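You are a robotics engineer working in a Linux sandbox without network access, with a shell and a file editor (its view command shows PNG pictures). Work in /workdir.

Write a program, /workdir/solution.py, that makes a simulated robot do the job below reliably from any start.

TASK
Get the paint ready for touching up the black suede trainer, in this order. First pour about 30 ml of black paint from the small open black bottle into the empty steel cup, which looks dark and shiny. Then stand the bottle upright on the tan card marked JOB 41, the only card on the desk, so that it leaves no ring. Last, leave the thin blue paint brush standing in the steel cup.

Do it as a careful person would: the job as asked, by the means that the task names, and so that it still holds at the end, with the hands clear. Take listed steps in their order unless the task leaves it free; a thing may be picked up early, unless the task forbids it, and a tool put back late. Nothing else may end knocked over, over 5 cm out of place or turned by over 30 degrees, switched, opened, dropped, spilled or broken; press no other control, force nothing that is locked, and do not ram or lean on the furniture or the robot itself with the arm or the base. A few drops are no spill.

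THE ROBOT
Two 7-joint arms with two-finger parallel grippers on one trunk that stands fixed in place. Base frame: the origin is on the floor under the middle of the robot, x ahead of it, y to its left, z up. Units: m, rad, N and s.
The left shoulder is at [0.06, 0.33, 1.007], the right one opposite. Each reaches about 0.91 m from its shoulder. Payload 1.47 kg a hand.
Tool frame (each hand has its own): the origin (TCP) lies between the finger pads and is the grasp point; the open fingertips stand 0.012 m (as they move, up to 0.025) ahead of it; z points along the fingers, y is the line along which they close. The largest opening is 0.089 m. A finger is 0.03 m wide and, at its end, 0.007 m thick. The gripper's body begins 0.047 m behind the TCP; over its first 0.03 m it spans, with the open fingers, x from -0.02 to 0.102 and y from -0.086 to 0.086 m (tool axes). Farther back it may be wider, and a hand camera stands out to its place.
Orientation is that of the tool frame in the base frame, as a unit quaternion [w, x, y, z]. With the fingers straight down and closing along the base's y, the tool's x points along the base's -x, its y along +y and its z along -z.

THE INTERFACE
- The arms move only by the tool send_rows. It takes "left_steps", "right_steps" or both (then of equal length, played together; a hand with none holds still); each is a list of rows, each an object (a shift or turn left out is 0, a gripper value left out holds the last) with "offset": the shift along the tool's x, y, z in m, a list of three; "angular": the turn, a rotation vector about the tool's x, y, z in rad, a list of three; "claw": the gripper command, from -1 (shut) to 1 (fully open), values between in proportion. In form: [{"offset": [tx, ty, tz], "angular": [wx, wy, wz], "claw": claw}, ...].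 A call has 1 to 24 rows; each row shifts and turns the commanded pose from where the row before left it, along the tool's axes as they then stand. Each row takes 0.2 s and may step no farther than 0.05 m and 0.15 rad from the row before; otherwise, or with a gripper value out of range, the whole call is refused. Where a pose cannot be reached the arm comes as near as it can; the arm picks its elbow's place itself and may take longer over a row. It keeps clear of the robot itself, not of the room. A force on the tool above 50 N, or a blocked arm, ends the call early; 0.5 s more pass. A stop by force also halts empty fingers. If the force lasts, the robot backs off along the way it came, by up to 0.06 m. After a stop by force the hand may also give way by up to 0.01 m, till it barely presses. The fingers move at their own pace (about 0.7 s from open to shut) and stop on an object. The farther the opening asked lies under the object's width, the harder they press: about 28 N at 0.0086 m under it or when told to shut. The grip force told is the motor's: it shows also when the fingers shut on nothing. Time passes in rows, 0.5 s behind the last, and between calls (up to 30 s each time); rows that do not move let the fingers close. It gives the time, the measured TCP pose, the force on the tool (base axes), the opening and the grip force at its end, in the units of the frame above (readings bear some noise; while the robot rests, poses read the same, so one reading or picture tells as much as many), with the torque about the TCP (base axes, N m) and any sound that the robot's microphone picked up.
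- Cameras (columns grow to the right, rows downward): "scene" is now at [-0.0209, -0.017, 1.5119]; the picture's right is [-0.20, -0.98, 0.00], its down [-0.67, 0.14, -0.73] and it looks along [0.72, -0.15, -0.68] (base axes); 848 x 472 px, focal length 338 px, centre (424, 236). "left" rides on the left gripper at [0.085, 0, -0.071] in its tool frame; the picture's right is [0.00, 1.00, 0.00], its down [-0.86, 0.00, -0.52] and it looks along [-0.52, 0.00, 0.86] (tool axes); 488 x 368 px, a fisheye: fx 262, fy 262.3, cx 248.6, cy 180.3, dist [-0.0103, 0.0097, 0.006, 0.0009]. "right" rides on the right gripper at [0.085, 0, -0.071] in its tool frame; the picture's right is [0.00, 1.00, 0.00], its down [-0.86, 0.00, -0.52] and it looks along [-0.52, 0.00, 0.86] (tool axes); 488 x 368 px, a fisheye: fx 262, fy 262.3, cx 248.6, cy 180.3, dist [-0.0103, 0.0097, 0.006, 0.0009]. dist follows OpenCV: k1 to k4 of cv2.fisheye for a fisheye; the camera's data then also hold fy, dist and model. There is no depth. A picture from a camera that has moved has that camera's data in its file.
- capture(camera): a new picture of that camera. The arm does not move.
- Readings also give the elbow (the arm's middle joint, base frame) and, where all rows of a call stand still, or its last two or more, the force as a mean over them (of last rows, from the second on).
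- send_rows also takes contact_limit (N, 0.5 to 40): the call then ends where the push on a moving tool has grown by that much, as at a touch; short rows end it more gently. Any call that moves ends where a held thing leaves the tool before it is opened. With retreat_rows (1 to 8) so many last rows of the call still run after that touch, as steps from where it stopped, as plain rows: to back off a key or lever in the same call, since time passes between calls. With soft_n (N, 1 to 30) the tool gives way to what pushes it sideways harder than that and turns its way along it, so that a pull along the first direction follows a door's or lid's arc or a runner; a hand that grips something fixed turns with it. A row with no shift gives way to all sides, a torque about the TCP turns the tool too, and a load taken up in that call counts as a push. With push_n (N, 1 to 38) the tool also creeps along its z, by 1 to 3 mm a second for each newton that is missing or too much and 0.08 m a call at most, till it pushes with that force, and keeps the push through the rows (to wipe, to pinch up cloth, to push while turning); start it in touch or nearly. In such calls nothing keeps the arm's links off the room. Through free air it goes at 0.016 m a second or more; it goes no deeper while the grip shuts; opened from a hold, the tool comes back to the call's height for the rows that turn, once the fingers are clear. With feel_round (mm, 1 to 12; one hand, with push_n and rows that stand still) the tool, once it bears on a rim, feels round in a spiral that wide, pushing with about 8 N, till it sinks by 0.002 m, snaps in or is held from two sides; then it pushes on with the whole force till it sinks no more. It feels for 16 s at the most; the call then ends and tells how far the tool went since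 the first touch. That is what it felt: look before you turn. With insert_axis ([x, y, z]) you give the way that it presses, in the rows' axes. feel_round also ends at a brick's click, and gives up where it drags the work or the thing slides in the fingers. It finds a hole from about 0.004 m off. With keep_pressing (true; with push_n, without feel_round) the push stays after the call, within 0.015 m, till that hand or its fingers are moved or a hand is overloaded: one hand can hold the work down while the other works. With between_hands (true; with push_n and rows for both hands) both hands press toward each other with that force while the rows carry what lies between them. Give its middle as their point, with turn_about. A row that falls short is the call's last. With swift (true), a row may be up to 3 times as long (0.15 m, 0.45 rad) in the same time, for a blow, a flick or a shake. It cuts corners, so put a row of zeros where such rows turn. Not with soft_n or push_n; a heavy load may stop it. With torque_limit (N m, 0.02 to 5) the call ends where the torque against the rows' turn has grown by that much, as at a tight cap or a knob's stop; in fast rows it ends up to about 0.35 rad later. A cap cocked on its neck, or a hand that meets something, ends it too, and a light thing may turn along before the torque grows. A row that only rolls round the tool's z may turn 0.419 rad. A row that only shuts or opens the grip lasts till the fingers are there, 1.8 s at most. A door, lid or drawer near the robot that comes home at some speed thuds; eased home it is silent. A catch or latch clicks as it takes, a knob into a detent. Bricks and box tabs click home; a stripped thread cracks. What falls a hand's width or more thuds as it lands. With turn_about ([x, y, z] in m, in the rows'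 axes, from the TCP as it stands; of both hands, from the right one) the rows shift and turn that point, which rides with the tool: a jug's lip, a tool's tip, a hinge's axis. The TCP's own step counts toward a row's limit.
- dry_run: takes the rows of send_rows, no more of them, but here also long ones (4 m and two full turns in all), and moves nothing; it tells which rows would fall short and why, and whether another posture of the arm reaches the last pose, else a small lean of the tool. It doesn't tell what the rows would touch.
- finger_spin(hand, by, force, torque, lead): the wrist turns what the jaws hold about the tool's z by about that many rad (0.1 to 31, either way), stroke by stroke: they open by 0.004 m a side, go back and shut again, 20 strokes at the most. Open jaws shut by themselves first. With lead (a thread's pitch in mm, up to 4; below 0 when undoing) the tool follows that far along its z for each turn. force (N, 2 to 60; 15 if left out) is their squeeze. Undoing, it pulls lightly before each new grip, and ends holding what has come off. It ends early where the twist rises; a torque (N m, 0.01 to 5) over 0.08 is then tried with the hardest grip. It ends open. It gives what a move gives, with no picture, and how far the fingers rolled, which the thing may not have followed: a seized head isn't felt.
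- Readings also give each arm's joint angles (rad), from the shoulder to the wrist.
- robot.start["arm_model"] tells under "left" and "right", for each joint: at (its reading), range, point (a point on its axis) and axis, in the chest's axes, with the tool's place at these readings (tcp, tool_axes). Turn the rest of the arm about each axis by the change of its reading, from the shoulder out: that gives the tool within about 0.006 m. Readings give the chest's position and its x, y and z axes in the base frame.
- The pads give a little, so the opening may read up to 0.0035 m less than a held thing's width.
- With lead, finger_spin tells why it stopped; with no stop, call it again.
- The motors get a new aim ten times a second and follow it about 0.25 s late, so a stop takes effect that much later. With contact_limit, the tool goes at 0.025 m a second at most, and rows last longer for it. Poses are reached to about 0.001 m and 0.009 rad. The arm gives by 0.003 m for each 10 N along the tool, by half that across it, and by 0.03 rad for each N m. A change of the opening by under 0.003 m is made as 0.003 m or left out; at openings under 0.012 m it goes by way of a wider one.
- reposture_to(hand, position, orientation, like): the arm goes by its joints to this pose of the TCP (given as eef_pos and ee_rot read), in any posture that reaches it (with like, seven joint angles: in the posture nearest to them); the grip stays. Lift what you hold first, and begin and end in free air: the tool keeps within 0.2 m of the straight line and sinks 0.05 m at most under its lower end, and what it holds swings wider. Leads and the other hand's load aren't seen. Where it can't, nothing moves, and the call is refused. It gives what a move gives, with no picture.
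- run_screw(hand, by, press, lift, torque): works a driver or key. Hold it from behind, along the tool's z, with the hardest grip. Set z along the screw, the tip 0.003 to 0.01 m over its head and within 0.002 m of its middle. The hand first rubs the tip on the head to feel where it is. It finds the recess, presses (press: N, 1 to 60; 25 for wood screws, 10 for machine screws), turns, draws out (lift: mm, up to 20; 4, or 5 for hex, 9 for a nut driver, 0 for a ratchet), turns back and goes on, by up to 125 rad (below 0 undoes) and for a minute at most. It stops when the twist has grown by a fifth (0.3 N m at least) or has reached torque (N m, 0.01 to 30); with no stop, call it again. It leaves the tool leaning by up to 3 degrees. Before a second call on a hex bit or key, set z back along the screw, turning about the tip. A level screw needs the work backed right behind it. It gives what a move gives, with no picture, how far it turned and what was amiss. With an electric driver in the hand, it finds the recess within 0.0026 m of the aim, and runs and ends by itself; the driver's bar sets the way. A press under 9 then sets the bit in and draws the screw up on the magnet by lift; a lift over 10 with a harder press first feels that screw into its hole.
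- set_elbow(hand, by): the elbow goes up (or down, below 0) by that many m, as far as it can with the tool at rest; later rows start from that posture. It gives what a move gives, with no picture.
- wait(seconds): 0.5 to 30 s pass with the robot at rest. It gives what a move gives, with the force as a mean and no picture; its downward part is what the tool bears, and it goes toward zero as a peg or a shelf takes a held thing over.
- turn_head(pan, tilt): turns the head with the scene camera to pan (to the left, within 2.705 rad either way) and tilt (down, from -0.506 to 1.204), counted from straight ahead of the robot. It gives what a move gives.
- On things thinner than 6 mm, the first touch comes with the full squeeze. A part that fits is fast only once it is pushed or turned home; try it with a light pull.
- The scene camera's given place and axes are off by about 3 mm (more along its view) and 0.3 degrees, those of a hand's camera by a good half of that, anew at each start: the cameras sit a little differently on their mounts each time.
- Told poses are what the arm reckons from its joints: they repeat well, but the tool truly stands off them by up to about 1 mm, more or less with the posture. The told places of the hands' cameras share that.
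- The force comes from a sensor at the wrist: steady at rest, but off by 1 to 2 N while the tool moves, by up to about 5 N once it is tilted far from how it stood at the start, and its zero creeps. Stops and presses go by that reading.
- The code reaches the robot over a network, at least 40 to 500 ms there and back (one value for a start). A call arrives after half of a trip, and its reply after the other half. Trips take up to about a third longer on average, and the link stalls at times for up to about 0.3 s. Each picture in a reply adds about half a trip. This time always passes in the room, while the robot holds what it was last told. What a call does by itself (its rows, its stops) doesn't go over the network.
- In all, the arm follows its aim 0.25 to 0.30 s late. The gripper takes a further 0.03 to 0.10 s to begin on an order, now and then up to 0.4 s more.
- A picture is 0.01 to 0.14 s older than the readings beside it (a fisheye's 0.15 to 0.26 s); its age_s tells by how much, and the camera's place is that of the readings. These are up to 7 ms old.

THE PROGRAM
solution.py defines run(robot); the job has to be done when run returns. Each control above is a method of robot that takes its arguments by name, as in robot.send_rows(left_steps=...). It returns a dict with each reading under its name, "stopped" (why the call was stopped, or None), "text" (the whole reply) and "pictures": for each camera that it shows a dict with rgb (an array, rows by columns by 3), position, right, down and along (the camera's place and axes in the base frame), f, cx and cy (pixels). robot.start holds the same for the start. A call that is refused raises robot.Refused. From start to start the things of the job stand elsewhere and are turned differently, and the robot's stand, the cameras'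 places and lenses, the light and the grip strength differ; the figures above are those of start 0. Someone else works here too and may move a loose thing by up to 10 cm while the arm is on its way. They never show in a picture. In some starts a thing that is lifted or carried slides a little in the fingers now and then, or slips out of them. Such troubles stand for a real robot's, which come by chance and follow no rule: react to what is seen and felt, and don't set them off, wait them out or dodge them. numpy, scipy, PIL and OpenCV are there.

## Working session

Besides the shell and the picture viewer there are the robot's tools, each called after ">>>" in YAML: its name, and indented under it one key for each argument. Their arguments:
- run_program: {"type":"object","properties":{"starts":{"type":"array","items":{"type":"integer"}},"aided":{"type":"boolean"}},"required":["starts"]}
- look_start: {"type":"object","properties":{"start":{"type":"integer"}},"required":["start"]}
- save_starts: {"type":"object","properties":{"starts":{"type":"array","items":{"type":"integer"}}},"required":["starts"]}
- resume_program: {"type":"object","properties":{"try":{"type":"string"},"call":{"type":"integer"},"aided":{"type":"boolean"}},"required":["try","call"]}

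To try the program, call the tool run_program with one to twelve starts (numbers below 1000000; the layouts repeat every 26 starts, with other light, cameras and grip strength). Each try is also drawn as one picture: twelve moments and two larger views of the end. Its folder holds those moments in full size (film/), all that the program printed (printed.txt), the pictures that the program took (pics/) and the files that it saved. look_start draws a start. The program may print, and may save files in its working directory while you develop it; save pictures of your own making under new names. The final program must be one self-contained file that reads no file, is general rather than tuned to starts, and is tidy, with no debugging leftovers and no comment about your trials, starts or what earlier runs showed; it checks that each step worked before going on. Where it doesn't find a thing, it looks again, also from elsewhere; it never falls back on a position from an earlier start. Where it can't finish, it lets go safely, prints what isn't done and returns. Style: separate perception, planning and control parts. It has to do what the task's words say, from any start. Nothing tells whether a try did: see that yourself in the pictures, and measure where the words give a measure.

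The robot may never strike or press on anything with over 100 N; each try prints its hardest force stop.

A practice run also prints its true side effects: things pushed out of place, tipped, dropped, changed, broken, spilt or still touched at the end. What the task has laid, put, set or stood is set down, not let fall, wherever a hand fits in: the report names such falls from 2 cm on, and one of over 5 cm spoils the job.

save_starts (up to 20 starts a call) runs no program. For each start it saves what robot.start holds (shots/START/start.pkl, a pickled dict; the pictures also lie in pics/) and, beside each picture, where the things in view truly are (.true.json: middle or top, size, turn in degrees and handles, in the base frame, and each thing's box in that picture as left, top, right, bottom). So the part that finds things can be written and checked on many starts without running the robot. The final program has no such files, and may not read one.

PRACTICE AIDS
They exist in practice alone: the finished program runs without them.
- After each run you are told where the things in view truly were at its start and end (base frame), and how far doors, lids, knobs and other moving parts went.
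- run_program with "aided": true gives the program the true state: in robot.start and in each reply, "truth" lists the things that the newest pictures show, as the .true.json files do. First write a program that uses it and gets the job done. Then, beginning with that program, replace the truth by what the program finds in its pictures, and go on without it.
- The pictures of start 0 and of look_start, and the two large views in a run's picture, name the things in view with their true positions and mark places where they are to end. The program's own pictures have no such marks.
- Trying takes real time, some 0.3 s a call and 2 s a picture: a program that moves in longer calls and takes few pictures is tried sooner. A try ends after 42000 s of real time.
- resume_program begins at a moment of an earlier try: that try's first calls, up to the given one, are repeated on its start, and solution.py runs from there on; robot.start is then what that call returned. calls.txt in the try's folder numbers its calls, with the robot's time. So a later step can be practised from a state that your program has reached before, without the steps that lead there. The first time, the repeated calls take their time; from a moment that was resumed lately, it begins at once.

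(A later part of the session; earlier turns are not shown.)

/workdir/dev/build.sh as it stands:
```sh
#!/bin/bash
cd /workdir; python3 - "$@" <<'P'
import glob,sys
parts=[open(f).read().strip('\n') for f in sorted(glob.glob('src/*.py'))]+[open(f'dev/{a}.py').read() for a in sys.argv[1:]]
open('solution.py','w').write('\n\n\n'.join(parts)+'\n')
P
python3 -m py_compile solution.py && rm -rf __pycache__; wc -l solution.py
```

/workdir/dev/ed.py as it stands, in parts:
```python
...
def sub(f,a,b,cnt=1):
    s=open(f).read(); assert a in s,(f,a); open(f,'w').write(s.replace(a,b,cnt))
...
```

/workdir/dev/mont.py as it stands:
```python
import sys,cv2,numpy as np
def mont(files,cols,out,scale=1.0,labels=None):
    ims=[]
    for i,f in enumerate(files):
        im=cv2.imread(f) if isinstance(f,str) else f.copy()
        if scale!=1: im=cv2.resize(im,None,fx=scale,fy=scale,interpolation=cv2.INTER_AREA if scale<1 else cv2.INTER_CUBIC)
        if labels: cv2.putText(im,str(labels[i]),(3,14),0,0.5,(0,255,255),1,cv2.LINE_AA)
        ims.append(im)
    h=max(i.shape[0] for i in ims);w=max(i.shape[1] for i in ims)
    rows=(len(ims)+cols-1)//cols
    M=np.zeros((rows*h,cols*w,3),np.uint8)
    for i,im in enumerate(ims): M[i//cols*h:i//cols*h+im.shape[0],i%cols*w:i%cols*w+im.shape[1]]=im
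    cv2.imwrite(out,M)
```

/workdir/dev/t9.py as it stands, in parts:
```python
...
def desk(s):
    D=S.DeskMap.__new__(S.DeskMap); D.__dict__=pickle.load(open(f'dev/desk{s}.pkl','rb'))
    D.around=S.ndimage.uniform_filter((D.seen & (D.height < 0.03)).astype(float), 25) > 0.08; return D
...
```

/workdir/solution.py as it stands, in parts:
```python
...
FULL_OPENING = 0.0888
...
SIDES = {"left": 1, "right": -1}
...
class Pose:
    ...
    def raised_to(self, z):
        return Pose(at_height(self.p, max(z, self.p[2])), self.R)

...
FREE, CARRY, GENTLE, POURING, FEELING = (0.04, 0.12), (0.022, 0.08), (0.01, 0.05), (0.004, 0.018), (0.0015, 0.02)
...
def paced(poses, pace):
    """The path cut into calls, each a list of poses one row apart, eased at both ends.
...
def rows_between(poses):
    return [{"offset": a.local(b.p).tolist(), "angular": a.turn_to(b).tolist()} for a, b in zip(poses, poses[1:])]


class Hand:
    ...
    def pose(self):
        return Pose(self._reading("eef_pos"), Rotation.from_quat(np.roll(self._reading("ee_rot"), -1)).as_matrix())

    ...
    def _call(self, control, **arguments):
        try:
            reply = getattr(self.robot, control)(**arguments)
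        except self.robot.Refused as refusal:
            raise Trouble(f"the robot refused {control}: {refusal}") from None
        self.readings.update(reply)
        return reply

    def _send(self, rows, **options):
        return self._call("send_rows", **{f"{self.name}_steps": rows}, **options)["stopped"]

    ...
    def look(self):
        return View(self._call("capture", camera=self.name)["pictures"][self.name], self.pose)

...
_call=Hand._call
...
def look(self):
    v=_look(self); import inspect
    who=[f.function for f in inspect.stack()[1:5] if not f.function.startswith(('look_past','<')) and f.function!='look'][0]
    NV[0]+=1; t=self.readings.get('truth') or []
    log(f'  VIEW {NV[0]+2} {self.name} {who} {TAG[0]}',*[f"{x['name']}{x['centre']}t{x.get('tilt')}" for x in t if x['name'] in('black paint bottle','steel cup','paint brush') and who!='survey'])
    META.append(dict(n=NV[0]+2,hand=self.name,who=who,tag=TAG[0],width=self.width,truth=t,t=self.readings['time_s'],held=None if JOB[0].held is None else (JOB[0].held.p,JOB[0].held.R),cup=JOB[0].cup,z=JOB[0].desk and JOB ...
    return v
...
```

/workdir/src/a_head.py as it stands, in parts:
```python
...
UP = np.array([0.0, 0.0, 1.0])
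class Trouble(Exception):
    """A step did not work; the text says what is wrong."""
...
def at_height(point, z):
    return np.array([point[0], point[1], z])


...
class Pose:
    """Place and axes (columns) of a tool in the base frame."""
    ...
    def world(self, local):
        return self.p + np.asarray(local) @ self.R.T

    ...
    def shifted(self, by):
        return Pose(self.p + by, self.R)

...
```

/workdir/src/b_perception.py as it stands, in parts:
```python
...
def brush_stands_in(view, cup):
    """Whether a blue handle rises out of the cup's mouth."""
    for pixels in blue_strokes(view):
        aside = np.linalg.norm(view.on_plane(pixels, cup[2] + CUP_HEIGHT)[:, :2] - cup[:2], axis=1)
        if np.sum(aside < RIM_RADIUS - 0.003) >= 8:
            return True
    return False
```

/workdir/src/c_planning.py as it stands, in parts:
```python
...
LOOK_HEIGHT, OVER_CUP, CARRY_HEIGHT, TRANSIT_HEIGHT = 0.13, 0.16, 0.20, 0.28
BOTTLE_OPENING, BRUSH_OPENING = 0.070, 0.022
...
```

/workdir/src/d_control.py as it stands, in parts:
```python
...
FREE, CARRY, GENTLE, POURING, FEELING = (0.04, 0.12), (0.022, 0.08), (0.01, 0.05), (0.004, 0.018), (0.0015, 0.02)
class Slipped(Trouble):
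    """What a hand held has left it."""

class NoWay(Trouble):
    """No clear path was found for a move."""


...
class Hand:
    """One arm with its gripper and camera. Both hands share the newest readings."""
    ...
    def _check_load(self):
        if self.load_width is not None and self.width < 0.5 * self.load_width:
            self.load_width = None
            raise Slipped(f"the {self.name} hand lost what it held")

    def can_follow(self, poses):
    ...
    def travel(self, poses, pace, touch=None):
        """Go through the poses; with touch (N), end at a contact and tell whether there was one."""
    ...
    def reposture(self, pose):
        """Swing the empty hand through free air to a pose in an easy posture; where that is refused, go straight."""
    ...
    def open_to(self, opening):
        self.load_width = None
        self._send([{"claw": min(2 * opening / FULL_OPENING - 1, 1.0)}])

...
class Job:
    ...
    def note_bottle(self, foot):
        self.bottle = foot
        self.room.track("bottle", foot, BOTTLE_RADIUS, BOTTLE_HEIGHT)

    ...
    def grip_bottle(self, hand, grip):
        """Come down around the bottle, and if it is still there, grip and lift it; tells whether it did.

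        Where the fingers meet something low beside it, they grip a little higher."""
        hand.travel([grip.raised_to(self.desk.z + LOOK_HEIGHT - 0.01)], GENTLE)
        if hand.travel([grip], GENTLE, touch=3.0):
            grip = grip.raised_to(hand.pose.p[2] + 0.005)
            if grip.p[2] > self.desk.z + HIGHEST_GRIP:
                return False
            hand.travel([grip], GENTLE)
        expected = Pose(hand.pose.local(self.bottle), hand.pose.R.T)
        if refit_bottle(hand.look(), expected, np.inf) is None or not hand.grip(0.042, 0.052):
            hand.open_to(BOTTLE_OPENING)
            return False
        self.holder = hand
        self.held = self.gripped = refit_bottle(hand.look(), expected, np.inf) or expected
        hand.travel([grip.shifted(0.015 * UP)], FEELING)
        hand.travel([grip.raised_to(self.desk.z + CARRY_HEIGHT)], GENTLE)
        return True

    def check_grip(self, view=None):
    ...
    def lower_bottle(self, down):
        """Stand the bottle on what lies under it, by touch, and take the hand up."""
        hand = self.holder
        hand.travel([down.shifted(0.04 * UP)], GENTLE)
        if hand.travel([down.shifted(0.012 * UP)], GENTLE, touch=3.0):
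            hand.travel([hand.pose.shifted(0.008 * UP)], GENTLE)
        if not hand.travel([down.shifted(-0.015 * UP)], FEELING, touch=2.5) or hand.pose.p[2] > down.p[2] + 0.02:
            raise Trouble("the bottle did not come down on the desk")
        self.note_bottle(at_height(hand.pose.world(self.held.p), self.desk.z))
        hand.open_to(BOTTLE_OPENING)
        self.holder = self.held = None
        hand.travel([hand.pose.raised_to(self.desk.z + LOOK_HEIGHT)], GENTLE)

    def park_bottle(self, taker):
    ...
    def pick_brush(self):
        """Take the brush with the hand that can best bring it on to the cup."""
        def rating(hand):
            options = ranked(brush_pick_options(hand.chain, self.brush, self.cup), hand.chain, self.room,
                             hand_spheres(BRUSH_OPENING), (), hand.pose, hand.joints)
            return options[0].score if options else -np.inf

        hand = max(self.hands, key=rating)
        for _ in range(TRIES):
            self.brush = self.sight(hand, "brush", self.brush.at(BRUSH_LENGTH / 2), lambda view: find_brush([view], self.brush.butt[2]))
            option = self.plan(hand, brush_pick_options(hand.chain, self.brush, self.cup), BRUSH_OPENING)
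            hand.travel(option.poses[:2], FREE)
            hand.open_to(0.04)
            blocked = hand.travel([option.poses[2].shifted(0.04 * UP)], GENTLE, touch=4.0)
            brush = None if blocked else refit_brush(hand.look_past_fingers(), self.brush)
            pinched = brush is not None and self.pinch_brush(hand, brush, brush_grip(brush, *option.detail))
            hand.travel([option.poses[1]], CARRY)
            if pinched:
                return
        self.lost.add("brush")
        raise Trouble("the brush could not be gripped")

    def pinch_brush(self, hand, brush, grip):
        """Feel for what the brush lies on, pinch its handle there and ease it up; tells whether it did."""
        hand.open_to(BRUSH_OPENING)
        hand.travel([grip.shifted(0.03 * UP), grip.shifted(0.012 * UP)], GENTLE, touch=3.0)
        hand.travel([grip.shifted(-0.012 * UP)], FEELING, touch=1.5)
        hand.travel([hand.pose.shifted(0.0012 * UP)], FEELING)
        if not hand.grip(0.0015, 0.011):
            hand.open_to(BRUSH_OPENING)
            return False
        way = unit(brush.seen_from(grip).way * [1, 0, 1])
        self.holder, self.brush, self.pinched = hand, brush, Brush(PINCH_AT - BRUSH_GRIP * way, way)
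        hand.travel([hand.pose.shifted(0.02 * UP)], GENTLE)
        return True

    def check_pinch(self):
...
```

View /workdir/runs/022_start70/film.png

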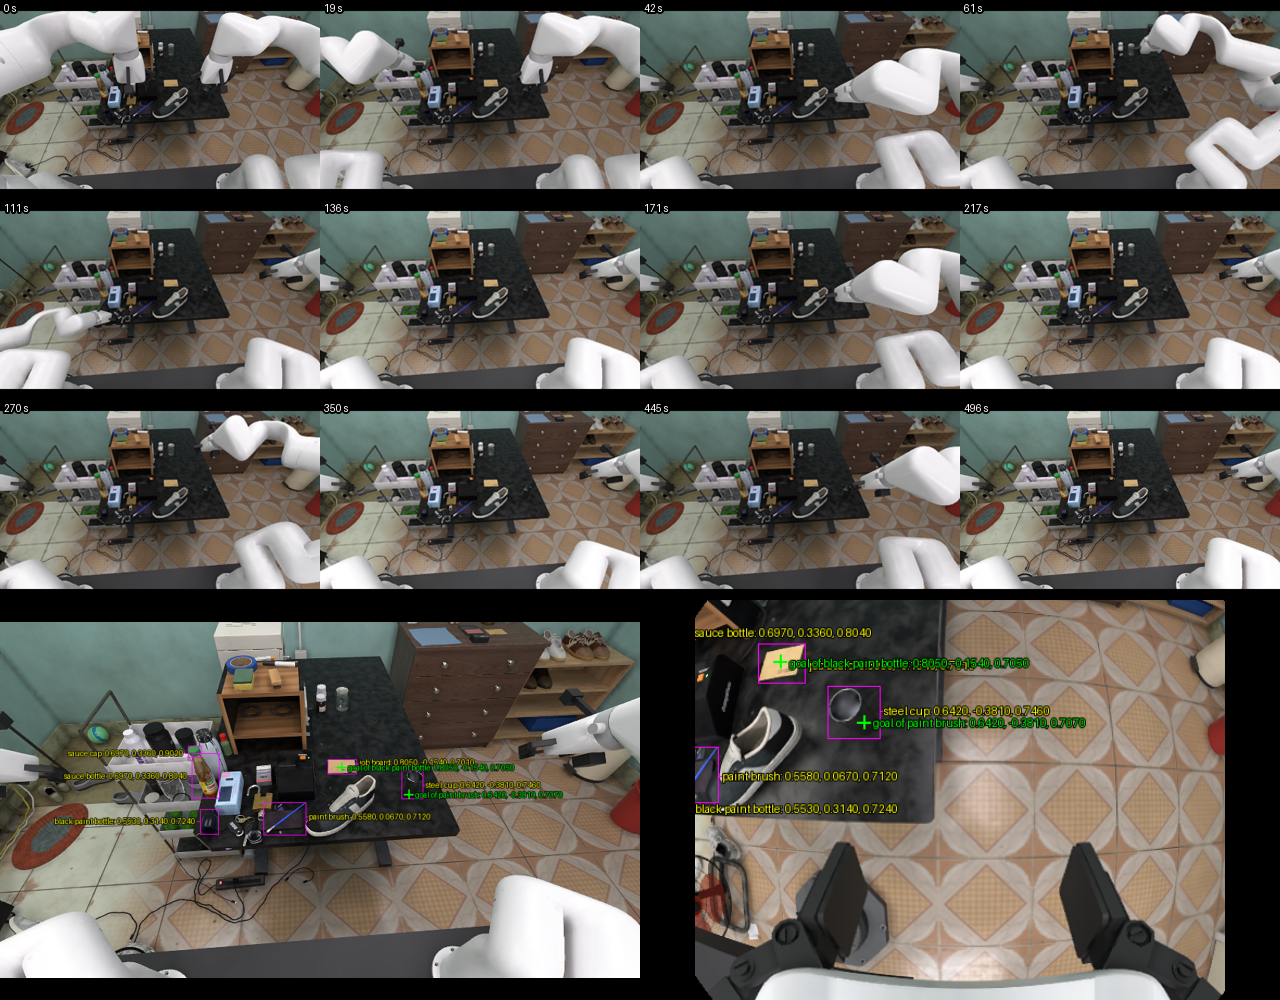

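```bash
cd /workdir && sed -n 44,56p runs/022_start70/calls.txt | cut -c1-160; echo; sed -n 44,56p runs/022_start64/calls.txt | cut -c1-160; cat dev/ed.py; tail -12 dev/fake.py; cat dev/both.sh
```

```text
44 104.5 s send_rows
45 105.0 s capture
46 107.1 s send_rows
47 111.4 s send_rows
48 111.8 s capture
49 114.2 s send_rows
50 114.6 s capture
51 118.5 s send_rows
52 121.0 s send_rows
53 122.7 s wait
54 123.1 s dry_run
55 127.9 s send_rows
56 128.3 s dry_run

44 99.2 s send_rows
45 102.1 s send_rows
46 102.5 s capture
47 104.7 s send_rows
48 108.8 s send_rows
49 109.2 s capture
50 111.5 s send_rows
51 111.9 s capture
52 115.8 s send_rows
53 117.8 s send_rows
54 119.5 s wait
55 119.9 s dry_run
56 125.0 s send_rows
A,B,C,D=['/workdir/src/'+f for f in('a_head.py','b_perception.py','c_planning.py','d_control.py')]
def sub(f,a,b,cnt=1):
    s=open(f).read(); assert a in s,(f,a); open(f,'w').write(s.replace(a,b,cnt))
def between(f,a,b,new):
    s=open(f).read(); i=s.index(a); j=s.index(b,i) if b else len(s); open(f,'w').write(s[:i]+new+s[j:])
        Q=np.array(r.Q[h]); ch=r.ch[h]; sw=swivel(ch,Q)
        txt+=f" {h[0]}: q2 {Q[:,1].min():5.2f} q6 {Q[:,5].min():5.2f} lim {np.minimum(Q-ch.low,ch.high-Q).min():.2f} sw {sw.min():5.2f}..{sw.max():.2f}"
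    worst=min(RANKS,key=lambda x:x[1]); txt+=f" worst {worst[0][:10]} {worst[1]:.1f}"
    if r.wetdesk: txt+=' WETDESK'
    if r.short: txt+=f' short{r.short}'
    if r.maxtilt>0.7: txt+=' TILT'
    tr=[l[9:40] for l in lines if l.startswith('Trouble')]
    print(txt,*([len(tr),tr[0]] if tr else []),flush=True); return r
if __name__=='__main__':
    import argparse; a=argparse.ArgumentParser(); a.add_argument('n',nargs='*',type=int); a.add_argument('-s',type=int,default=0); a.add_argument('-m',type=float,default=0); a.add_argument('-l',type=float,default=0); a.add_argument('-v',action='store_true'); a.add_argument('-e',default=''); a=a.parse_args()
    VERB=a.v; exec(a.e,S.__dict__)
    for n in a.n or range(26): go(n,seed=a.s,move=a.m,slip=a.l)
#!/bin/bash
# usage: both.sh "layouts a" "layouts b" args...
export OMP_NUM_THREADS=1 OPENBLAS_NUM_THREADS=1; cd /workdir/dev; a=$1; b=$2; shift 2
[ "$a" = all ] && a="0 1 2 3 4 5 6 7 8 9 10 11 12" && b="13 14 15 16 17 18 19 20 21 22 23 24 25"
timeout 560 python3 fake.py $a "$@" > /tmp/a.txt 2>&1 & timeout 560 python3 fake.py $b "$@" > /tmp/b.txt 2>&1; wait; cat /tmp/a.txt /tmp/b.txt | cut -c1-200 | tail -40
```

```bash
cd /workdir && cp solution.py dev/solution_022.py && cat > dev/sliptest.py <<'E'
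# ---- development only ----
ASK=0.038
def run(robot):
    np.set_printoptions(precision=4,suppress=True,linewidth=200)
    rd=dict(robot.start)
    class H(Hand):
        def __init__(s,name): s.robot,s.name,s.readings,s.load_width=robot,name,rd,None
    hand=min((H(n) for n in SIDES),key=lambda h:h.pose.p[2])
    grip=hand.pose
    hand._send([{"claw":2*ASK/FULL_OPENING-1}]); print('grip',hand.width,rd[hand.name+'_grasp_force'])
    for leg in paced([hand.pose,grip.raised_to(0.9)],GENTLE):
        st=hand._send(rows_between([hand.pose]+leg)); print(hand.pose.p,hand.width,rd[hand.name+'_grasp_force'],(st or '')[:60])
        if st: break
    hand._call('wait',seconds=1.5); print(hand.width,rd[hand.name+'_grasp_force'])
    hand.look(); print([(x['centre'],x.get('tilt')) for x in rd.get('truth',[]) if x['name']=='black paint bottle'])
E
dev/build.sh sliptest
```

```text
1712 solution.py
```

>>> resume_program:
  try: "022_start70"
  call: 48
  aided: true

```text
start 70: the program ran to its end; ended at 120 s after 4 calls; force stops 0; side effects: none; picture: runs/023_start70/film.png
truly, at the start (base frame, m): black paint bottle middle [0.504, 0.278, 0.737], turned 0.0 degrees; steel cup middle [0.642, -0.381, 0.746], turned -127.0 degrees; job board middle [0.805, -0.154, 0.701], turned 178.0 degrees; paint brush middle [0.558, 0.067, 0.712], turned 131.0 degrees; suede trainer middle [0.569, -0.125, 0.756], turned 125.0 degrees; black paint cap middle [0.49, 0.165, 0.709], turned 15.0 degrees; phone middle [0.554, 0.085, 0.704], turned 1.0 degrees; motorbike key middle [0.51, 0.193, 0.705], turned 170.0 degrees; padlock key middle [0.582, 0.149, 0.713], turned to -0.0 degrees (shut 0.0, open 90.0); key remote middle [0.526, 0.238, 0.707], turned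 46.0 degrees; brass key middle [0.565, 0.209, 0.706], turned to -0.0 degrees (shut -100.0, open 100.0)
truly, at the end (base frame, m): black paint bottle middle [0.518, 0.282, 0.737], turned -11.0 degrees; steel cup middle [0.642, -0.381, 0.746], turned -127.0 degrees; job board middle [0.805, -0.154, 0.701], turned 178.0 degrees; paint brush middle [0.558, 0.067, 0.712], turned 131.0 degrees; unlock button middle [0.534, 0.241, 0.714], slid to -0.0 (shut 0.0, open 0.001); lock button middle [0.543, 0.248, 0.714], slid to -0.0 (shut 0.0, open 0.001); find button middle [0.526, 0.233, 0.714], slid to -0.0 (shut 0.0, open 0.001); key remote middle [0.529, 0.236, 0.707], turned 42.0 degrees; stud box lid middle [0.595, 0.26, 0.728], turned 1.0 degrees; key bunch middle [0.569, 0.225, 0.703], turned 0.0 degrees; motorbike key middle [0.51, 0.193, 0.705], turned 170.0 degrees; drawer key middle [0.568, 0.222, 0.701], turned to 0.0 degrees (shut -100.0, open 100.0); brass key middle [0.565, 0.209, 0.706], turned to -0.0 degrees (shut -100.0, open 100.0); black paint cap middle [0.49, 0.165, 0.709], turned 15.0 degrees; key ring middle [0.565, 0.184, 0.703], turned to -1.2 degrees (shut -20.0, open 150.0); padlock key ring middle [0.564, 0.15, 0.712], turned to -3.8 degrees (shut -120.0, open 120.0)
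truly, parts that move: padlock key turns from 0 (shut) to 90 (open) degrees: -0 at the start, -0 to -0 on the way, -0 at the end; brass key turns from -100 (shut) to 100 (open) degrees: -0 at the start, -0 to -0 on the way, -0 at the end; padlock shackle turns from 0 (shut) to -180 (open) degrees: -183.6 at the start, -183.6 to -183.6 on the way, -183.6 at the end; pack lid turns from 0 (shut) to 140 (open) degrees: -0 at the start, -0 to -0 on the way, -0 at the end; ticket button slides from 0 (shut) to 2 (open) mm: -0 at the start, -0 to -0 on the way, -0 at the end; unlock button slides from 0 (shut) to 1 (open) mm: -0 at the start, -0 to -0 on the way, -0 at the end; lock button slides from 0 (shut) to 1 (open) mm: -0 at the start, -0 to -0 on the way, -0 at the end; find button slides from 0 (shut) to 1 (open) mm: -0 at the start, -0 to -0 on the way, -0 at the end
grip 0.0473 24.4
[0.5027 0.2755 0.8242] 0.0381 0.1 stopped in row 10 (left hand): the held thing left the tool;
0.0381 0.1
[([0.518, 0.282, 0.737], 0)]
```

>>> resume_program:
  try: "022_start64"
  call: 49
  aided: true

```text
start 64: the program ran to its end; ended at 116 s after 4 calls; force stops 0; side effects: none; picture: runs/024_start64/film.png
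truly, at the start (base frame, m): black paint bottle middle [0.561, 0.397, 0.737], turned 87.0 degrees; steel cup middle [0.625, -0.433, 0.746], turned 175.0 degrees; job board middle [0.822, -0.192, 0.701], turned 10.0 degrees; paint brush middle [0.558, 0.117, 0.712], turned 131.0 degrees; phone middle [0.554, 0.135, 0.704], turned 1.0 degrees; ticket button middle [0.754, 0.048, 0.801], slid to -0.0 (shut 0.0, open 0.002); padlock key middle [0.582, 0.199, 0.713], turned to -0.0 degrees (shut 0.0, open 90.0); black paint cap middle [0.49, 0.215, 0.709], turned 15.0 degrees; empty sachet middle [0.615, 0.136, 0.701], its own corners [[0.6, 0.113, 0.7], [0.63, 0.114, 0.7], [0.629, 0.159, 0.7], [0.599, 0.158, 0.7]], 100% lying open; suede trainer middle [0.569, -0.075, 0.756], turned 125.0 degrees; padlock middle [0.632, 0.197, 0.711], turned -3.0 degrees; motorbike key middle [0.51, 0.243, 0.705], turned 170.0 degrees; ticket printer middle [0.726, 0.078, 0.751], turned 0.0 degrees; brass key middle [0.565, 0.259, 0.706], turned to -0.0 degrees (shut -100.0, open 100.0); find button middle [0.524, 0.284, 0.714], slid to -0.0 (shut 0.0, open 0.001); sauce cap middle [0.697, 0.386, 0.902], turned -78.0 degrees
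truly, at the end (base frame, m): black paint bottle middle [0.561, 0.399, 0.737], turned 84.0 degrees; steel cup middle [0.625, -0.433, 0.746], turned 175.0 degrees; job board middle [0.822, -0.192, 0.701], turned 10.0 degrees; paint brush middle [0.558, 0.117, 0.712], turned 131.0 degrees; stud box lid middle [0.595, 0.31, 0.728], turned 1.0 degrees; lock button middle [0.539, 0.3, 0.714], slid to -0.0 (shut 0.0, open 0.001); sauce bottle middle [0.697, 0.386, 0.804], turned -78.0 degrees; unlock button middle [0.532, 0.292, 0.714], slid to -0.0 (shut 0.0, open 0.001); key remote middle [0.526, 0.288, 0.707], turned 46.0 degrees; find button middle [0.524, 0.284, 0.714], slid to -0.0 (shut 0.0, open 0.001); star stud middle [0.619, 0.295, 0.707], turned 161.0 degrees; key bunch middle [0.569, 0.275, 0.703], turned 0.0 degrees; drawer key middle [0.568, 0.272, 0.701], turned to 0.0 degrees (shut -100.0, open 100.0); stud box middle [0.671, 0.311, 0.728], turned 1.0 degrees; star stud middle [0.65, 0.296, 0.707], turned 115.0 degrees; brass key middle [0.565, 0.259, 0.706], turned to -0.0 degrees (shut -100.0, open 100.0)
truly, parts that move: ticket button slides from 0 (shut) to 2 (open) mm: -0 at the start, -0 to -0 on the way, -0 at the end; padlock key turns from 0 (shut) to 90 (open) degrees: -0 at the start, -0 to -0 on the way, -0 at the end; brass key turns from -100 (shut) to 100 (open) degrees: -0 at the start, -0 to -0 on the way, -0 at the end; find button slides from 0 (shut) to 1 (open) mm: -0 at the start, -0 to -0 on the way, -0 at the end; unlock button slides from 0 (shut) to 1 (open) mm: -0 at the start, -0 to -0 on the way, -0 at the end; lock button slides from 0 (shut) to 1 (open) mm: -0 at the start, -0 to -0 on the way, -0 at the end; drawer key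 turns from -100 (shut) to 100 (open) degrees: 0 at the start, 0 to 0 on the way, 0 at the end; padlock shackle turns from 0 (shut) to -180 (open) degrees: -183.6 at the start, -183.6 to -183.6 on the way, -183.6 at the end
grip 0.0468 21.6
[0.5637 0.3945 0.8013] 0.0382 0.0 stopped in row 8 (left hand): the held thing left the tool; 
0.0382 0.1
[([0.561, 0.399, 0.737], 0)]
```

```bash
cd /workdir && sed -i 's/^ASK=.*/ASK=0.0/' dev/sliptest.py && dev/build.sh sliptest
```

```text
1712 solution.py
```

>>> resume_program:
  try: "022_start70"
  call: 48
  aided: true

```text
start 70: the program ran to its end; ended at 122 s after 4 calls; force stops 0; side effects: black paint is still touched; picture: runs/025_start70/film.png
truly, at the start (base frame, m): black paint bottle middle [0.504, 0.278, 0.737], turned 0.0 degrees; steel cup middle [0.642, -0.381, 0.746], turned -127.0 degrees; job board middle [0.805, -0.154, 0.701], turned 178.0 degrees; paint brush middle [0.558, 0.067, 0.712], turned 131.0 degrees; suede trainer middle [0.569, -0.125, 0.756], turned 125.0 degrees; black paint cap middle [0.49, 0.165, 0.709], turned 15.0 degrees; phone middle [0.554, 0.085, 0.704], turned 1.0 degrees; motorbike key middle [0.51, 0.193, 0.705], turned 170.0 degrees; padlock key middle [0.582, 0.149, 0.713], turned to -0.0 degrees (shut 0.0, open 90.0); key remote middle [0.526, 0.238, 0.707], turned 46.0 degrees; brass key middle [0.565, 0.209, 0.706], turned to -0.0 degrees (shut -100.0, open 100.0)
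truly, at the end (base frame, m): black paint bottle middle [0.503, 0.277, 0.894], turned -1.0 degrees; steel cup middle [0.642, -0.381, 0.746], turned -127.0 degrees; job board middle [0.805, -0.154, 0.701], turned 178.0 degrees; paint brush middle [0.558, 0.067, 0.712], turned 131.0 degrees; unlock button middle [0.532, 0.242, 0.714], slid to -0.0 (shut 0.0, open 0.001); lock button middle [0.539, 0.25, 0.714], slid to -0.0 (shut 0.0, open 0.001); find button middle [0.524, 0.234, 0.714], slid to -0.0 (shut 0.0, open 0.001); stud box lid middle [0.595, 0.26, 0.728], turned 1.0 degrees; key remote middle [0.526, 0.238, 0.707], turned 46.0 degrees; sauce cap middle [0.697, 0.336, 0.902], turned -78.0 degrees; key bunch middle [0.569, 0.225, 0.703], turned 0.0 degrees; brass key middle [0.565, 0.209, 0.706], turned to -0.0 degrees (shut -100.0, open 100.0); motorbike key middle [0.51, 0.193, 0.705], turned 170.0 degrees; drawer key middle [0.568, 0.222, 0.701], turned to 0.0 degrees (shut -100.0, open 100.0); black paint cap middle [0.49, 0.165, 0.709], turned 15.0 degrees; key ring middle [0.565, 0.184, 0.703], turned to -1.2 degrees (shut -20.0, open 150.0)
truly, parts that move: padlock key turns from 0 (shut) to 90 (open) degrees: -0 at the start, -0 to -0 on the way, -0 at the end; brass key turns from -100 (shut) to 100 (open) degrees: -0 at the start, -0 to -0 on the way, -0 at the end; unlock button slides from 0 (shut) to 1 (open) mm: -0 at the start, -0 to -0 on the way, -0 at the end; lock button slides from 0 (shut) to 1 (open) mm: -0 at the start, -0 to -0 on the way, -0 at the end; find button slides from 0 (shut) to 1 (open) mm: -0 at the start, -0 to -0 on the way, -0 at the end; drawer key turns from -100 (shut) to 100 (open) degrees: 0 at the start, 0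 to 0 on the way, 0 at the end; key ring turns from -20 (shut) to 150 (open) degrees: -1.2 at the start, -1.2 to -1.2 on the way, -1.2 at the end; padlock key ring turns from -120 (shut) to 120 (open) degrees: -3.8 at the start, -3.8 to -3.8 on the way, -3.8 at the end
grip 0.0473 27.5
[0.5024 0.2766 0.9004] 0.0473 27.7 
0.0473 27.4
[([0.503, 0.277, 0.894], 0)]
```

```bash
cd /workdir && for r in 020_start61 020_start70 022_start77; do awk '/VIEW.*grip_bottle/{last=$0} /left the tool/&&!f{f=1; print substr(last,1,90)} f==1&&/VIEW.*pick_bottle/{print substr($0,1,90); exit}' runs/$r/log.txt; done
cat > dev/sliptest.py <<'E'
# ---- development only ----
ASK=0.044
def run(robot):
    np.set_printoptions(precision=1,suppress=True,linewidth=200)
    rd=dict(robot.start); hand=Hand(robot,'left',rd)
    def truth():
        return next(((np.array(x['centre']),x.get('tilt')) for x in rd.get('truth',[]) if x['name']=='black paint bottle'),(None,None))
    b,_=truth()
    quat=[0.162,0.837,-0.407,0.329] if b[0]>0.53 else [0.068,0.913,-0.176,0.363]
    R=Rotation.from_quat(np.roll(quat,-1)).as_matrix(); rng=np.random.default_rng()
    hand.open_to(0.07); hand.reposture(Pose(at_height(b,0.98),R)); out=[]
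    for cycle in range(5):
        hand.travel([Pose(at_height(b,0.83),R)],CARRY); hand.look(); b,t=truth()
        grip=Pose(at_height(b,0.743)+rng.normal(0,0.001,3),R)
        hand.travel([grip],GENTLE,touch=3.0)
        hand._send([{"claw":2*ASK/FULL_OPENING-1}]); f=rd['left_grasp_force']; w=hand.width
        for leg in paced([hand.pose,grip.raised_to(0.9)],GENTLE):
            st=hand._send(rows_between([hand.pose]+leg))
            if st: break
        if st:
            z=hand.pose.p[2]; hand._call('wait',seconds=1.5); w2=hand.width; hand.open_to(0.07); hand.look(); b2,t=truth()
            out.append(f'SLIP z{z:.3f} w{w2:.4f} moved {(b2-b)*1000} tilt {t}'); b=b2
            if t>5: break
        else:
            hand.look(); b2,t=truth(); out.append(f'held F{f} w{w:.4f} dz{(b2[2]-0.737-(hand.pose.p[2]-grip.p[2]))*1000:.0f} t{t}')
            hand.travel([grip.shifted(0.03*UP)],GENTLE); hand.travel([grip.shifted(-0.005*UP)],GENTLE,touch=2.5); hand.open_to(0.07)
    print(' | '.join(out))
E
dev/build.sh sliptest
```

```text
  VIEW 27 right grip_bottle  black paint bottle[0.488, -0.197, 0.737]t0 steel cup[0.729, -
  VIEW 46 right pick_bottle  black paint bottle[0.488, -0.199, 0.737]t0 steel cup[0.729, -
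  VIEW 27 right grip_bottle  black paint bottle[0.489, -0.232, 0.737]t0 steel cup[0.642, -
  VIEW 46 right pick_bottle  black paint bottle[0.494, -0.234, 0.737]t0 steel cup[0.642, -
  VIEW 27 right grip_bottle  black paint bottle[0.492, -0.267, 0.737]t0 steel cup[0.691, -
  VIEW 46 right pick_bottle  black paint bottle[0.494, -0.268, 0.737]t0 steel cup[0.691, -
1724 solution.py
```

>>> run_program:
  starts: [64,70,64,70]
  aided: true

```text
start 64: the program ran to its end; ended at 118 s after 47 calls; force stops 0; side effects: none; picture: runs/026_start64/film.png
truly, at the start (base frame, m): black paint bottle middle [0.561, 0.397, 0.737], turned 87.0 degrees; steel cup middle [0.625, -0.433, 0.746], turned 175.0 degrees; job board middle [0.822, -0.192, 0.701], turned 10.0 degrees; paint brush middle [0.558, 0.117, 0.712], turned 131.0 degrees; phone middle [0.554, 0.135, 0.704], turned 1.0 degrees; ticket button middle [0.754, 0.048, 0.801], slid to -0.0 (shut 0.0, open 0.002); padlock key middle [0.582, 0.199, 0.713], turned to -0.0 degrees (shut 0.0, open 90.0); black paint cap middle [0.49, 0.215, 0.709], turned 15.0 degrees; empty sachet middle [0.615, 0.136, 0.701], its own corners [[0.6, 0.113, 0.7], [0.63, 0.114, 0.7], [0.629, 0.159, 0.7], [0.599, 0.158, 0.7]], 100% lying open; suede trainer middle [0.569, -0.075, 0.756], turned 125.0 degrees; padlock middle [0.632, 0.197, 0.711], turned -3.0 degrees; motorbike key middle [0.51, 0.243, 0.705], turned 170.0 degrees; ticket printer middle [0.726, 0.078, 0.751], turned 0.0 degrees; brass key middle [0.565, 0.259, 0.706], turned to -0.0 degrees (shut -100.0, open 100.0); find button middle [0.524, 0.284, 0.714], slid to -0.0 (shut 0.0, open 0.001); sauce cap middle [0.697, 0.386, 0.902], turned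 -78.0 degrees
truly, at the end (base frame, m): black paint bottle middle [0.561, 0.394, 0.737], turned 81.0 degrees; steel cup middle [0.625, -0.433, 0.746], turned 175.0 degrees; job board middle [0.822, -0.192, 0.701], turned 10.0 degrees; paint brush middle [0.558, 0.117, 0.712], turned 131.0 degrees; stud box lid middle [0.595, 0.31, 0.728], turned 1.0 degrees; lock button middle [0.539, 0.3, 0.714], slid to -0.0 (shut 0.0, open 0.001); unlock button middle [0.532, 0.292, 0.714], slid to -0.0 (shut 0.0, open 0.001); key remote middle [0.526, 0.288, 0.707], turned 46.0 degrees; find button middle [0.524, 0.284, 0.714], slid to -0.0 (shut 0.0, open 0.001); key bunch middle [0.569, 0.275, 0.703], turned 0.0 degrees; drawer key middle [0.568, 0.272, 0.701], turned to 0.0 degrees (shut -100.0, open 100.0); brass key middle [0.565, 0.259, 0.706], turned to -0.0 degrees (shut -100.0, open 100.0); sauce bottle middle [0.697, 0.386, 0.804], turned -78.0 degrees; stud box middle [0.671, 0.311, 0.728], turned 1.0 degrees; motorbike key middle [0.51, 0.243, 0.705], turned 170.0 degrees; key ring middle [0.565, 0.234, 0.703], turned to -1.2 degrees (shut -20.0, open 150.0)
truly, parts that move: ticket button slides from 0 (shut) to 2 (open) mm: -0 at the start, -0 to -0 on the way, -0 at the end; padlock key turns from 0 (shut) to 90 (open) degrees: -0 at the start, -0 to -0 on the way, -0 at the end; brass key turns from -100 (shut) to 100 (open) degrees: -0 at the start, -0 to -0 on the way, -0 at the end; find button slides from 0 (shut) to 1 (open) mm: -0 at the start, -0 to -0 on the way, -0 at the end; lock button slides from 0 (shut) to 1 (open) mm: -0 at the start, -0 to -0 on the way, -0 at the end; unlock button slides from 0 (shut) to 1 (open) mm: -0 at the start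, -0 to -0 on the way, -0 at the end; drawer key turns from -100 (shut) to 100 (open) degrees: 0 at the start, 0 to 0 on the way, 0 at the end; key ring turns from -20 (shut) to 150 (open) degrees: -1.2 at the start, -1.2 to -1.2 on the way, -1.2 at the end
held F17.9 w0.0468 dz-1 t0 | held F17.9 w0.0468 dz-1 t4 | held F17.7 w0.0468 dz-0 t1 | held F18.2 w0.0464 dz0 t0 | held F17.4 w0.0464 dz-1 t0

start 70: the program ran to its end; ended at 108 s after 44 calls; force stops 0; side effects: black paint tipped; spilled 36 ml or g; black paint was dropped, not set down; something was spilt; picture: runs/026_start70/film.png
truly, at the start (base frame, m): black paint bottle middle [0.504, 0.278, 0.737], turned 0.0 degrees; steel cup middle [0.642, -0.381, 0.746], turned -127.0 degrees; job board middle [0.805, -0.154, 0.701], turned 178.0 degrees; paint brush middle [0.558, 0.067, 0.712], turned 131.0 degrees; suede trainer middle [0.569, -0.125, 0.756], turned 125.0 degrees; black paint cap middle [0.49, 0.165, 0.709], turned 15.0 degrees; phone middle [0.554, 0.085, 0.704], turned 1.0 degrees; motorbike key middle [0.51, 0.193, 0.705], turned 170.0 degrees; padlock key middle [0.582, 0.149, 0.713], turned to -0.0 degrees (shut 0.0, open 90.0); key remote middle [0.526, 0.238, 0.707], turned 46.0 degrees; brass key middle [0.565, 0.209, 0.706], turned to -0.0 degrees (shut -100.0, open 100.0)
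truly, at the end (base frame, m): black paint bottle middle [0.179, 0.359, 0.024], turned 72.0 degrees; steel cup middle [0.642, -0.381, 0.746], turned -127.0 degrees; job board middle [0.805, -0.154, 0.701], turned 178.0 degrees; paint brush middle [0.558, 0.067, 0.712], turned 131.0 degrees; stud box lid middle [0.595, 0.26, 0.728], turned 1.0 degrees; lock button middle [0.547, 0.245, 0.714], slid to -0.0 (shut 0.0, open 0.001); unlock button middle [0.539, 0.238, 0.714], slid to -0.0 (shut 0.0, open 0.001); key remote middle [0.533, 0.233, 0.707], turned 42.0 degrees; sauce cap middle [0.697, 0.336, 0.902], turned -78.0 degrees; key bunch middle [0.573, 0.222, 0.703], turned -18.0 degrees; brass key middle [0.565, 0.208, 0.706], turned to 10.3 degrees (shut -100.0, open 100.0); drawer key middle [0.569, 0.221, 0.701], turned to 19.0 degrees (shut -100.0, open 100.0); motorbike key middle [0.509, 0.188, 0.705], turned 174.0 degrees; black paint cap middle [0.49, 0.164, 0.709], turned 15.0 degrees; sauce bottle middle [0.697, 0.336, 0.804], turned -78.0 degrees; key ring middle [0.564, 0.182, 0.703], turned to -1.2 degrees (shut -20.0, open 150.0)
truly, parts that move: padlock key turns from 0 (shut) to 90 (open) degrees: -0 at the start, -0 to -0 on the way, -0 at the end; brass key turns from -100 (shut) to 100 (open) degrees: -0 at the start, -0 to 10.3 on the way, 10.3 at the end; padlock shackle turns from 0 (shut) to -180 (open) degrees: -183.6 at the start, -183.6 to -183.6 on the way, -183.6 at the end; lock button slides from 0 (shut) to 1 (open) mm: -0 at the start, -0 to -0 on the way, -0 at the end; unlock button slides from 0 (shut) to 1 (open) mm: -0 at the start, -0 to -0 on the way, -0 at the end; find button slides from 0 (shut) to 1 (open) mm: -0 at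 the start, -0 to -0 on the way, -0 at the end; drawer key turns from -100 (shut) to 100 (open) degrees: 0 at the start, 0 to 19 on the way, 19 at the end; key ring turns from -20 (shut) to 150 (open) degrees: -1.2 at the start, -1.2 to -1.2 on the way, -1.2 at the end
held F17.2 w0.0473 dz-0 t0 | held F16.9 w0.0473 dz0 t0 | SLIP z0.846 w0.0435 moved [2. 9. 0.] tilt 0 | SLIP z0.793 w0.0439 moved [ 0. -1.  0.] tilt 0 | SLIP z0.892 w0.0435 moved [-327.   71. -713.] tilt 90
```

```bash
cd /workdir/dev && cat > e6.py <<'E'
from ed import *
sub(D,'''class NoWay(Trouble):''','''class Sliding(Trouble):
    """What a hand holds has slid to a narrower part."""


class NoWay(Trouble):''')
sub(D,'''        if self.load_width is not None and self.width < 0.5 * self.load_width:
            self.load_width = None
            raise Slipped(f"the {self.name} hand lost what it held")
''','''        if self.load_width is None:
            return
        if self.width < 0.5 * self.load_width:
            self.load_width = None
            raise Slipped(f"the {self.name} hand lost what it held")
        if self.width < self.load_width - 0.004:
            self.load_width = self.width
            raise Sliding(f"the {self.name} hand is losing its hold")
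''')
sub(D,'''        Where the fingers meet something low beside it, they grip a little higher."""''','''        Where the fingers meet something low beside it, they grip a little higher.
        A bottle that slides down to its neck is stood back at once."""''')
sub(D,'''        hand.travel([grip.shifted(0.015 * UP)], FEELING)
        hand.travel([grip.raised_to(self.desk.z + CARRY_HEIGHT)], GENTLE)
        return True
''','''        with suppress(Sliding):
            hand.travel([grip.raised_to(self.desk.z + CARRY_HEIGHT)], GENTLE)
            return True
        hand.travel([grip], GENTLE, touch=2.5)
        self.release_bottle()
        return False

    def release_bottle(self):
        hand = self.holder
        self.note_bottle(at_height(hand.pose.world(self.held.p), self.desk.z))
        hand.open_to(BOTTLE_OPENING)
        self.holder = self.held = None
        hand.travel([hand.pose.raised_to(self.desk.z + LOOK_HEIGHT)], GENTLE)
''')
sub(D,'''            raise Trouble("the bottle did not come down on the desk")
        self.note_bottle(at_height(hand.pose.world(self.held.p), self.desk.z))
        hand.open_to(BOTTLE_OPENING)
        self.holder = self.held = None
        hand.travel([hand.pose.raised_to(self.desk.z + LOOK_HEIGHT)], GENTLE)
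''','''            raise Trouble("the bottle did not come down on the desk")
        self.release_bottle()
''')
sub(D,'''pinch its handle there and ease it up; tells''','''and pinch its handle there; tells''')
sub(D,'"""Feel for what the brush lies on, and pinch','"""Feel for what the brush lies on and pinch')
sub(D,'''        hand.travel([hand.pose.shifted(0.02 * UP)], GENTLE)
        return True
''','''        return True
''')
sub(D,'''            hand.travel([option.poses[1]], CARRY)
            if pinched:''','''            hand.travel([option.poses[1]], GENTLE)
            if pinched:''')
E
python3 e6.py; cd ..; for r in 022_start61 022_start73 022_start76 022_start68; do grep -B2 "find_brush None\|pinched_brush None" runs/$r/log.txt | cut -c1-110; done; ls runs/022_start61/pics | tail -4; cat dev/mp.py
```

```text
328.2 r send_rows p[0.5508 0.0682 0.9   ] w0.0706 F[0.0, -2.8, -1.9] q[-0.48  0.89  1.21  1.93 -0.57  0.45 -0.
  VIEW 40 right look_around_load  black paint bottle[0.774, -0.155, 0.739]t0 steel cup[0.729, -0.302, 0.746]t0
   find_brush None
345.2 r send_rows p[0.5509 0.0189 0.9032] w0.0704 F[-1.2, 0.6, 1.4] q[-0.66  0.85  1.27  2.05 -0.57  0.42 -0.5
  VIEW 40 right look_around_load  black paint bottle[0.833, -0.192, 0.739]t0 steel cup[0.64, -0.389, 0.746]t0 
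   find_brush None
362.3 r send_rows p[0.553  0.0169 0.8984] w0.0694 F[0.0, 0.1, 0.1] q[-0.64  0.82  1.24  2.05 -0.52  0.4  -0.61
  VIEW 40 right look_around_load  black paint bottle[0.841, -0.18, 0.739]t0 steel cup[0.504, -0.484, 0.746]t0 
   find_brush None
303.2 r send_rows p[0.5578 0.064  0.8975] w0.0705 F[-3.2, -0.9, 0.8] q[-0.48  0.9   1.2   1.92 -0.59  0.46 -0.
  VIEW 38 right look_around_load  black paint bottle[0.884, -0.183, 0.739]t0 steel cup[0.679, -0.411, 0.746]t0
   find_brush None
--
348.9 r send_rows p[ 0.6825 -0.4201  0.9402] w0.0060 F[1.7, 0.7, -1.8] q[-0.85  0.79  1.19  2.05 -2.17  1.57  
  VIEW 43 right check_pinch  black paint bottle[0.884, -0.183, 0.739]t0 steel cup[0.679, -0.411, 0.746]t0 pain
   pinched_brush None
227_right.json
227_right.png
235_right.json
235_right.png
import sys,glob; sys.path.insert(0,'dev')
from mont import *
run=sorted(glob.glob(f'runs/{sys.argv[1]}*'))[0]; sel=eval('slice(%s)'%sys.argv[2].replace(':',',')) if ':' in sys.argv[2] else None
fs=[f for f in sorted(glob.glob(run+'/pics/*.png'),key=lambda f:(int(f.split('/')[-1].split('_')[0]),f))]
fs=fs[sel] if sel else [fs[int(i)] for i in sys.argv[2].split(',')]
g=float(sys.argv[5]) if len(sys.argv)>5 else 1
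ims=[(255*(cv2.imread(f)/255.)**g).astype(np.uint8) for f in fs]
mont(ims,int(sys.argv[3]),'dev/m.png',float(sys.argv[4]),[f.split('/')[-1] for f in fs])
```

```bash
cd /workdir && python3 - <<'E'
import sys,glob; sys.path.insert(0,'dev')
from mont import *
ims=[];names=[]
for r,n in (('022_start61',40),('022_start61',41),('022_start76',40),('022_start68',38),('022_start68',42),('022_start68',43)):
    fs=[f for f in sorted(glob.glob(f'runs/{r}/pics/*.png'),key=lambda f:(int(f.split('/')[-1].split('_')[0]),f))]
    ims.append(cv2.imread(fs[n])); names.append(f'{r} {n}')
mont(ims,3,'dev/m.png',1.0,names)
E
```

```text
(no output)
```

View /workdir/dev/m.png

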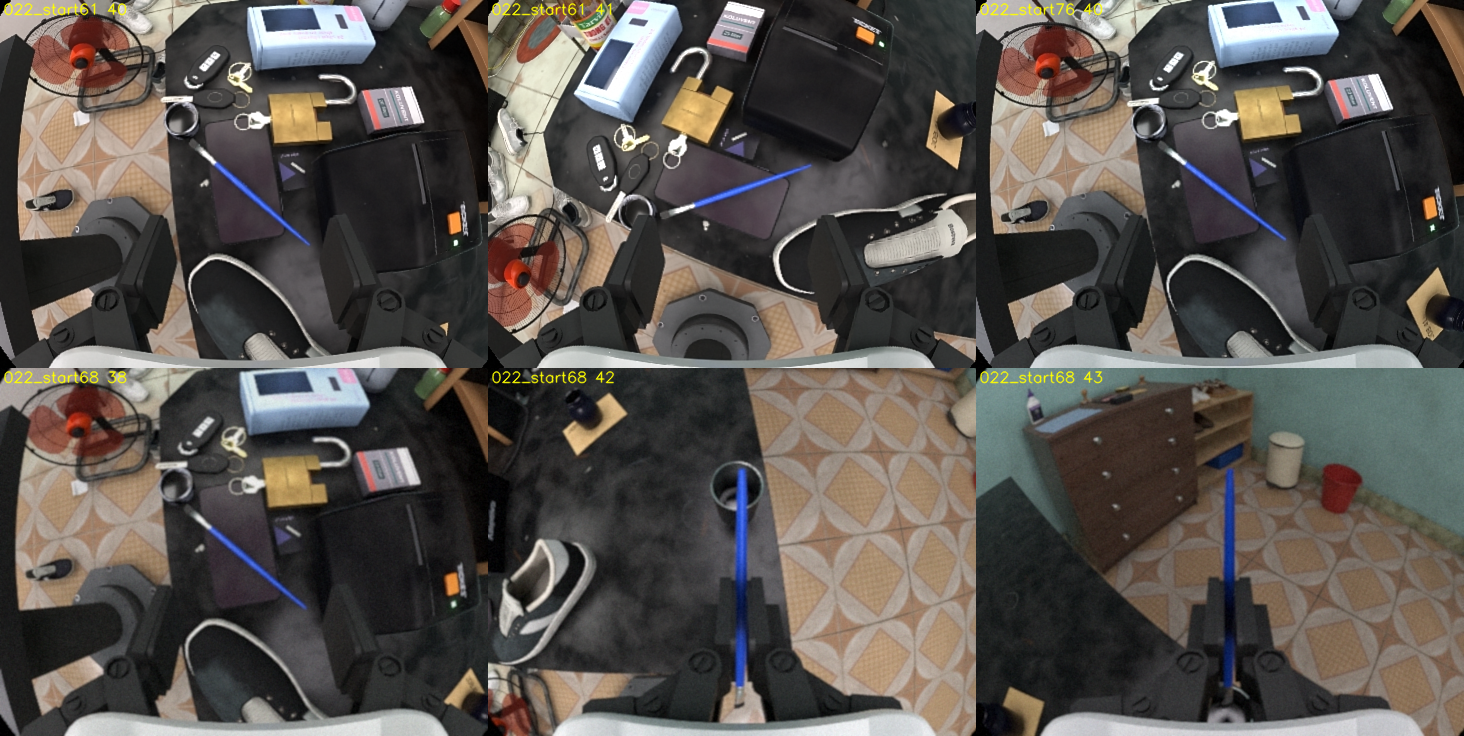

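```bash
cd /workdir && cat dev/sol.py; cat dev/t34.py
```

```text
import glob,json,cv2,numpy as np,sys,types
S=types.ModuleType('S'); sys.modules['S']=S
for f in sorted(glob.glob('/workdir/src/*.py')): exec(compile(open(f).read(),f,'exec'),S.__dict__)
M=np.array([[0,1,0],[-0.8562,0,-0.5165],[-0.5165,0,0.8562]])
def load(png,opening=0.0888,extra=[]):
    d=json.load(open(png[:-4]+'.json')); d['rgb']=cv2.imread(png)[...,::-1].copy()
    R=np.array([d['right'],d['down'],d['along']]).T@M; R=S.Rotation.from_matrix(R).as_matrix()
    v=S.View(d,S.Pose(np.array(d['position'])-R@S.CAMERA_AT,R))
    if opening is not None: v=v.without(S.finger_parts(opening)+extra)
    v.name=png; return v
def files(run): return sorted(glob.glob(run+'/pics/*.png'),key=lambda f:(int(f.split('/')[-1].split('_')[0]),f))[3:]
def views(run,**k): return [load(f,**k) for f in files(run)]
np.set_printoptions(precision=4,suppress=True,linewidth=200)
import pickle
def run_views(run,who=None,tag=None,fingers=True):
    "views of a traced run with their notes"
    run=sorted(glob.glob(f'/workdir/runs/{run}*'))[0]; fs=files(run); out=[]
    for m,f in zip(pickle.load(open(run+'/meta.pkl','rb')),fs):
        if (who and m['who'] not in who) or (tag and tag not in m['tag']): continue
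        v=load(f,m['width'] if fingers else None); v.m=m; v.truth={t['name']:t for t in m['truth']}; v.held=m['held'] and S.Pose(*m['held']); out.append(v)
    return out
def run_desk(run):
    D=S.DeskMap.__new__(S.DeskMap); D.__dict__=pickle.load(open(sorted(glob.glob(f'/workdir/runs/{run}*'))[0]+'/desk.pkl','rb')); return D
from t33 import *
for run in sys.argv[1:]:
    held=None; out=[]; ref=None
    for v in run_views(run,fingers=False):
        if 'black paint bottle' not in v.truth: continue
        if v.m['who']=='grip_bottle' or (v.m['who']=='pick_bottle' and v.m['width']<0.055):
            if v.m['width']<0.055:
                c=np.array(v.truth['black paint bottle']['centre'])-0.037*S.UP
                held=S.refit_bottle(v,S.Pose(v.tool.local(c),v.tool.R.T),np.inf); ref=held and v.tool.world(held.world(0.037*S.UP))-c-0.037*S.UP
                ref=held and ref@v.tool.R
            continue
        if v.held is None or held is None or v.m['who'] in('look_around_load','views_around_load'): continue
        e=S.refit_bottle(v,held)
        if e is None: out.append('None'); continue
        held=e; tp,c=true_swing(v,S.Pose(e.p-ref,e.R)); m=c+0.037*np.array([np.cos(np.radians(tp)),0,-np.sin(np.radians(tp))])
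        d=(e.world(0.074*S.UP)-ref-m)*1000
        out.append(f"{v.m['n']}:{tp:.0f}{pitch(e)-tp:+.0f}({d[0]:.0f},{d[2]:.0f})")
    print(run,' '.join(out))
```

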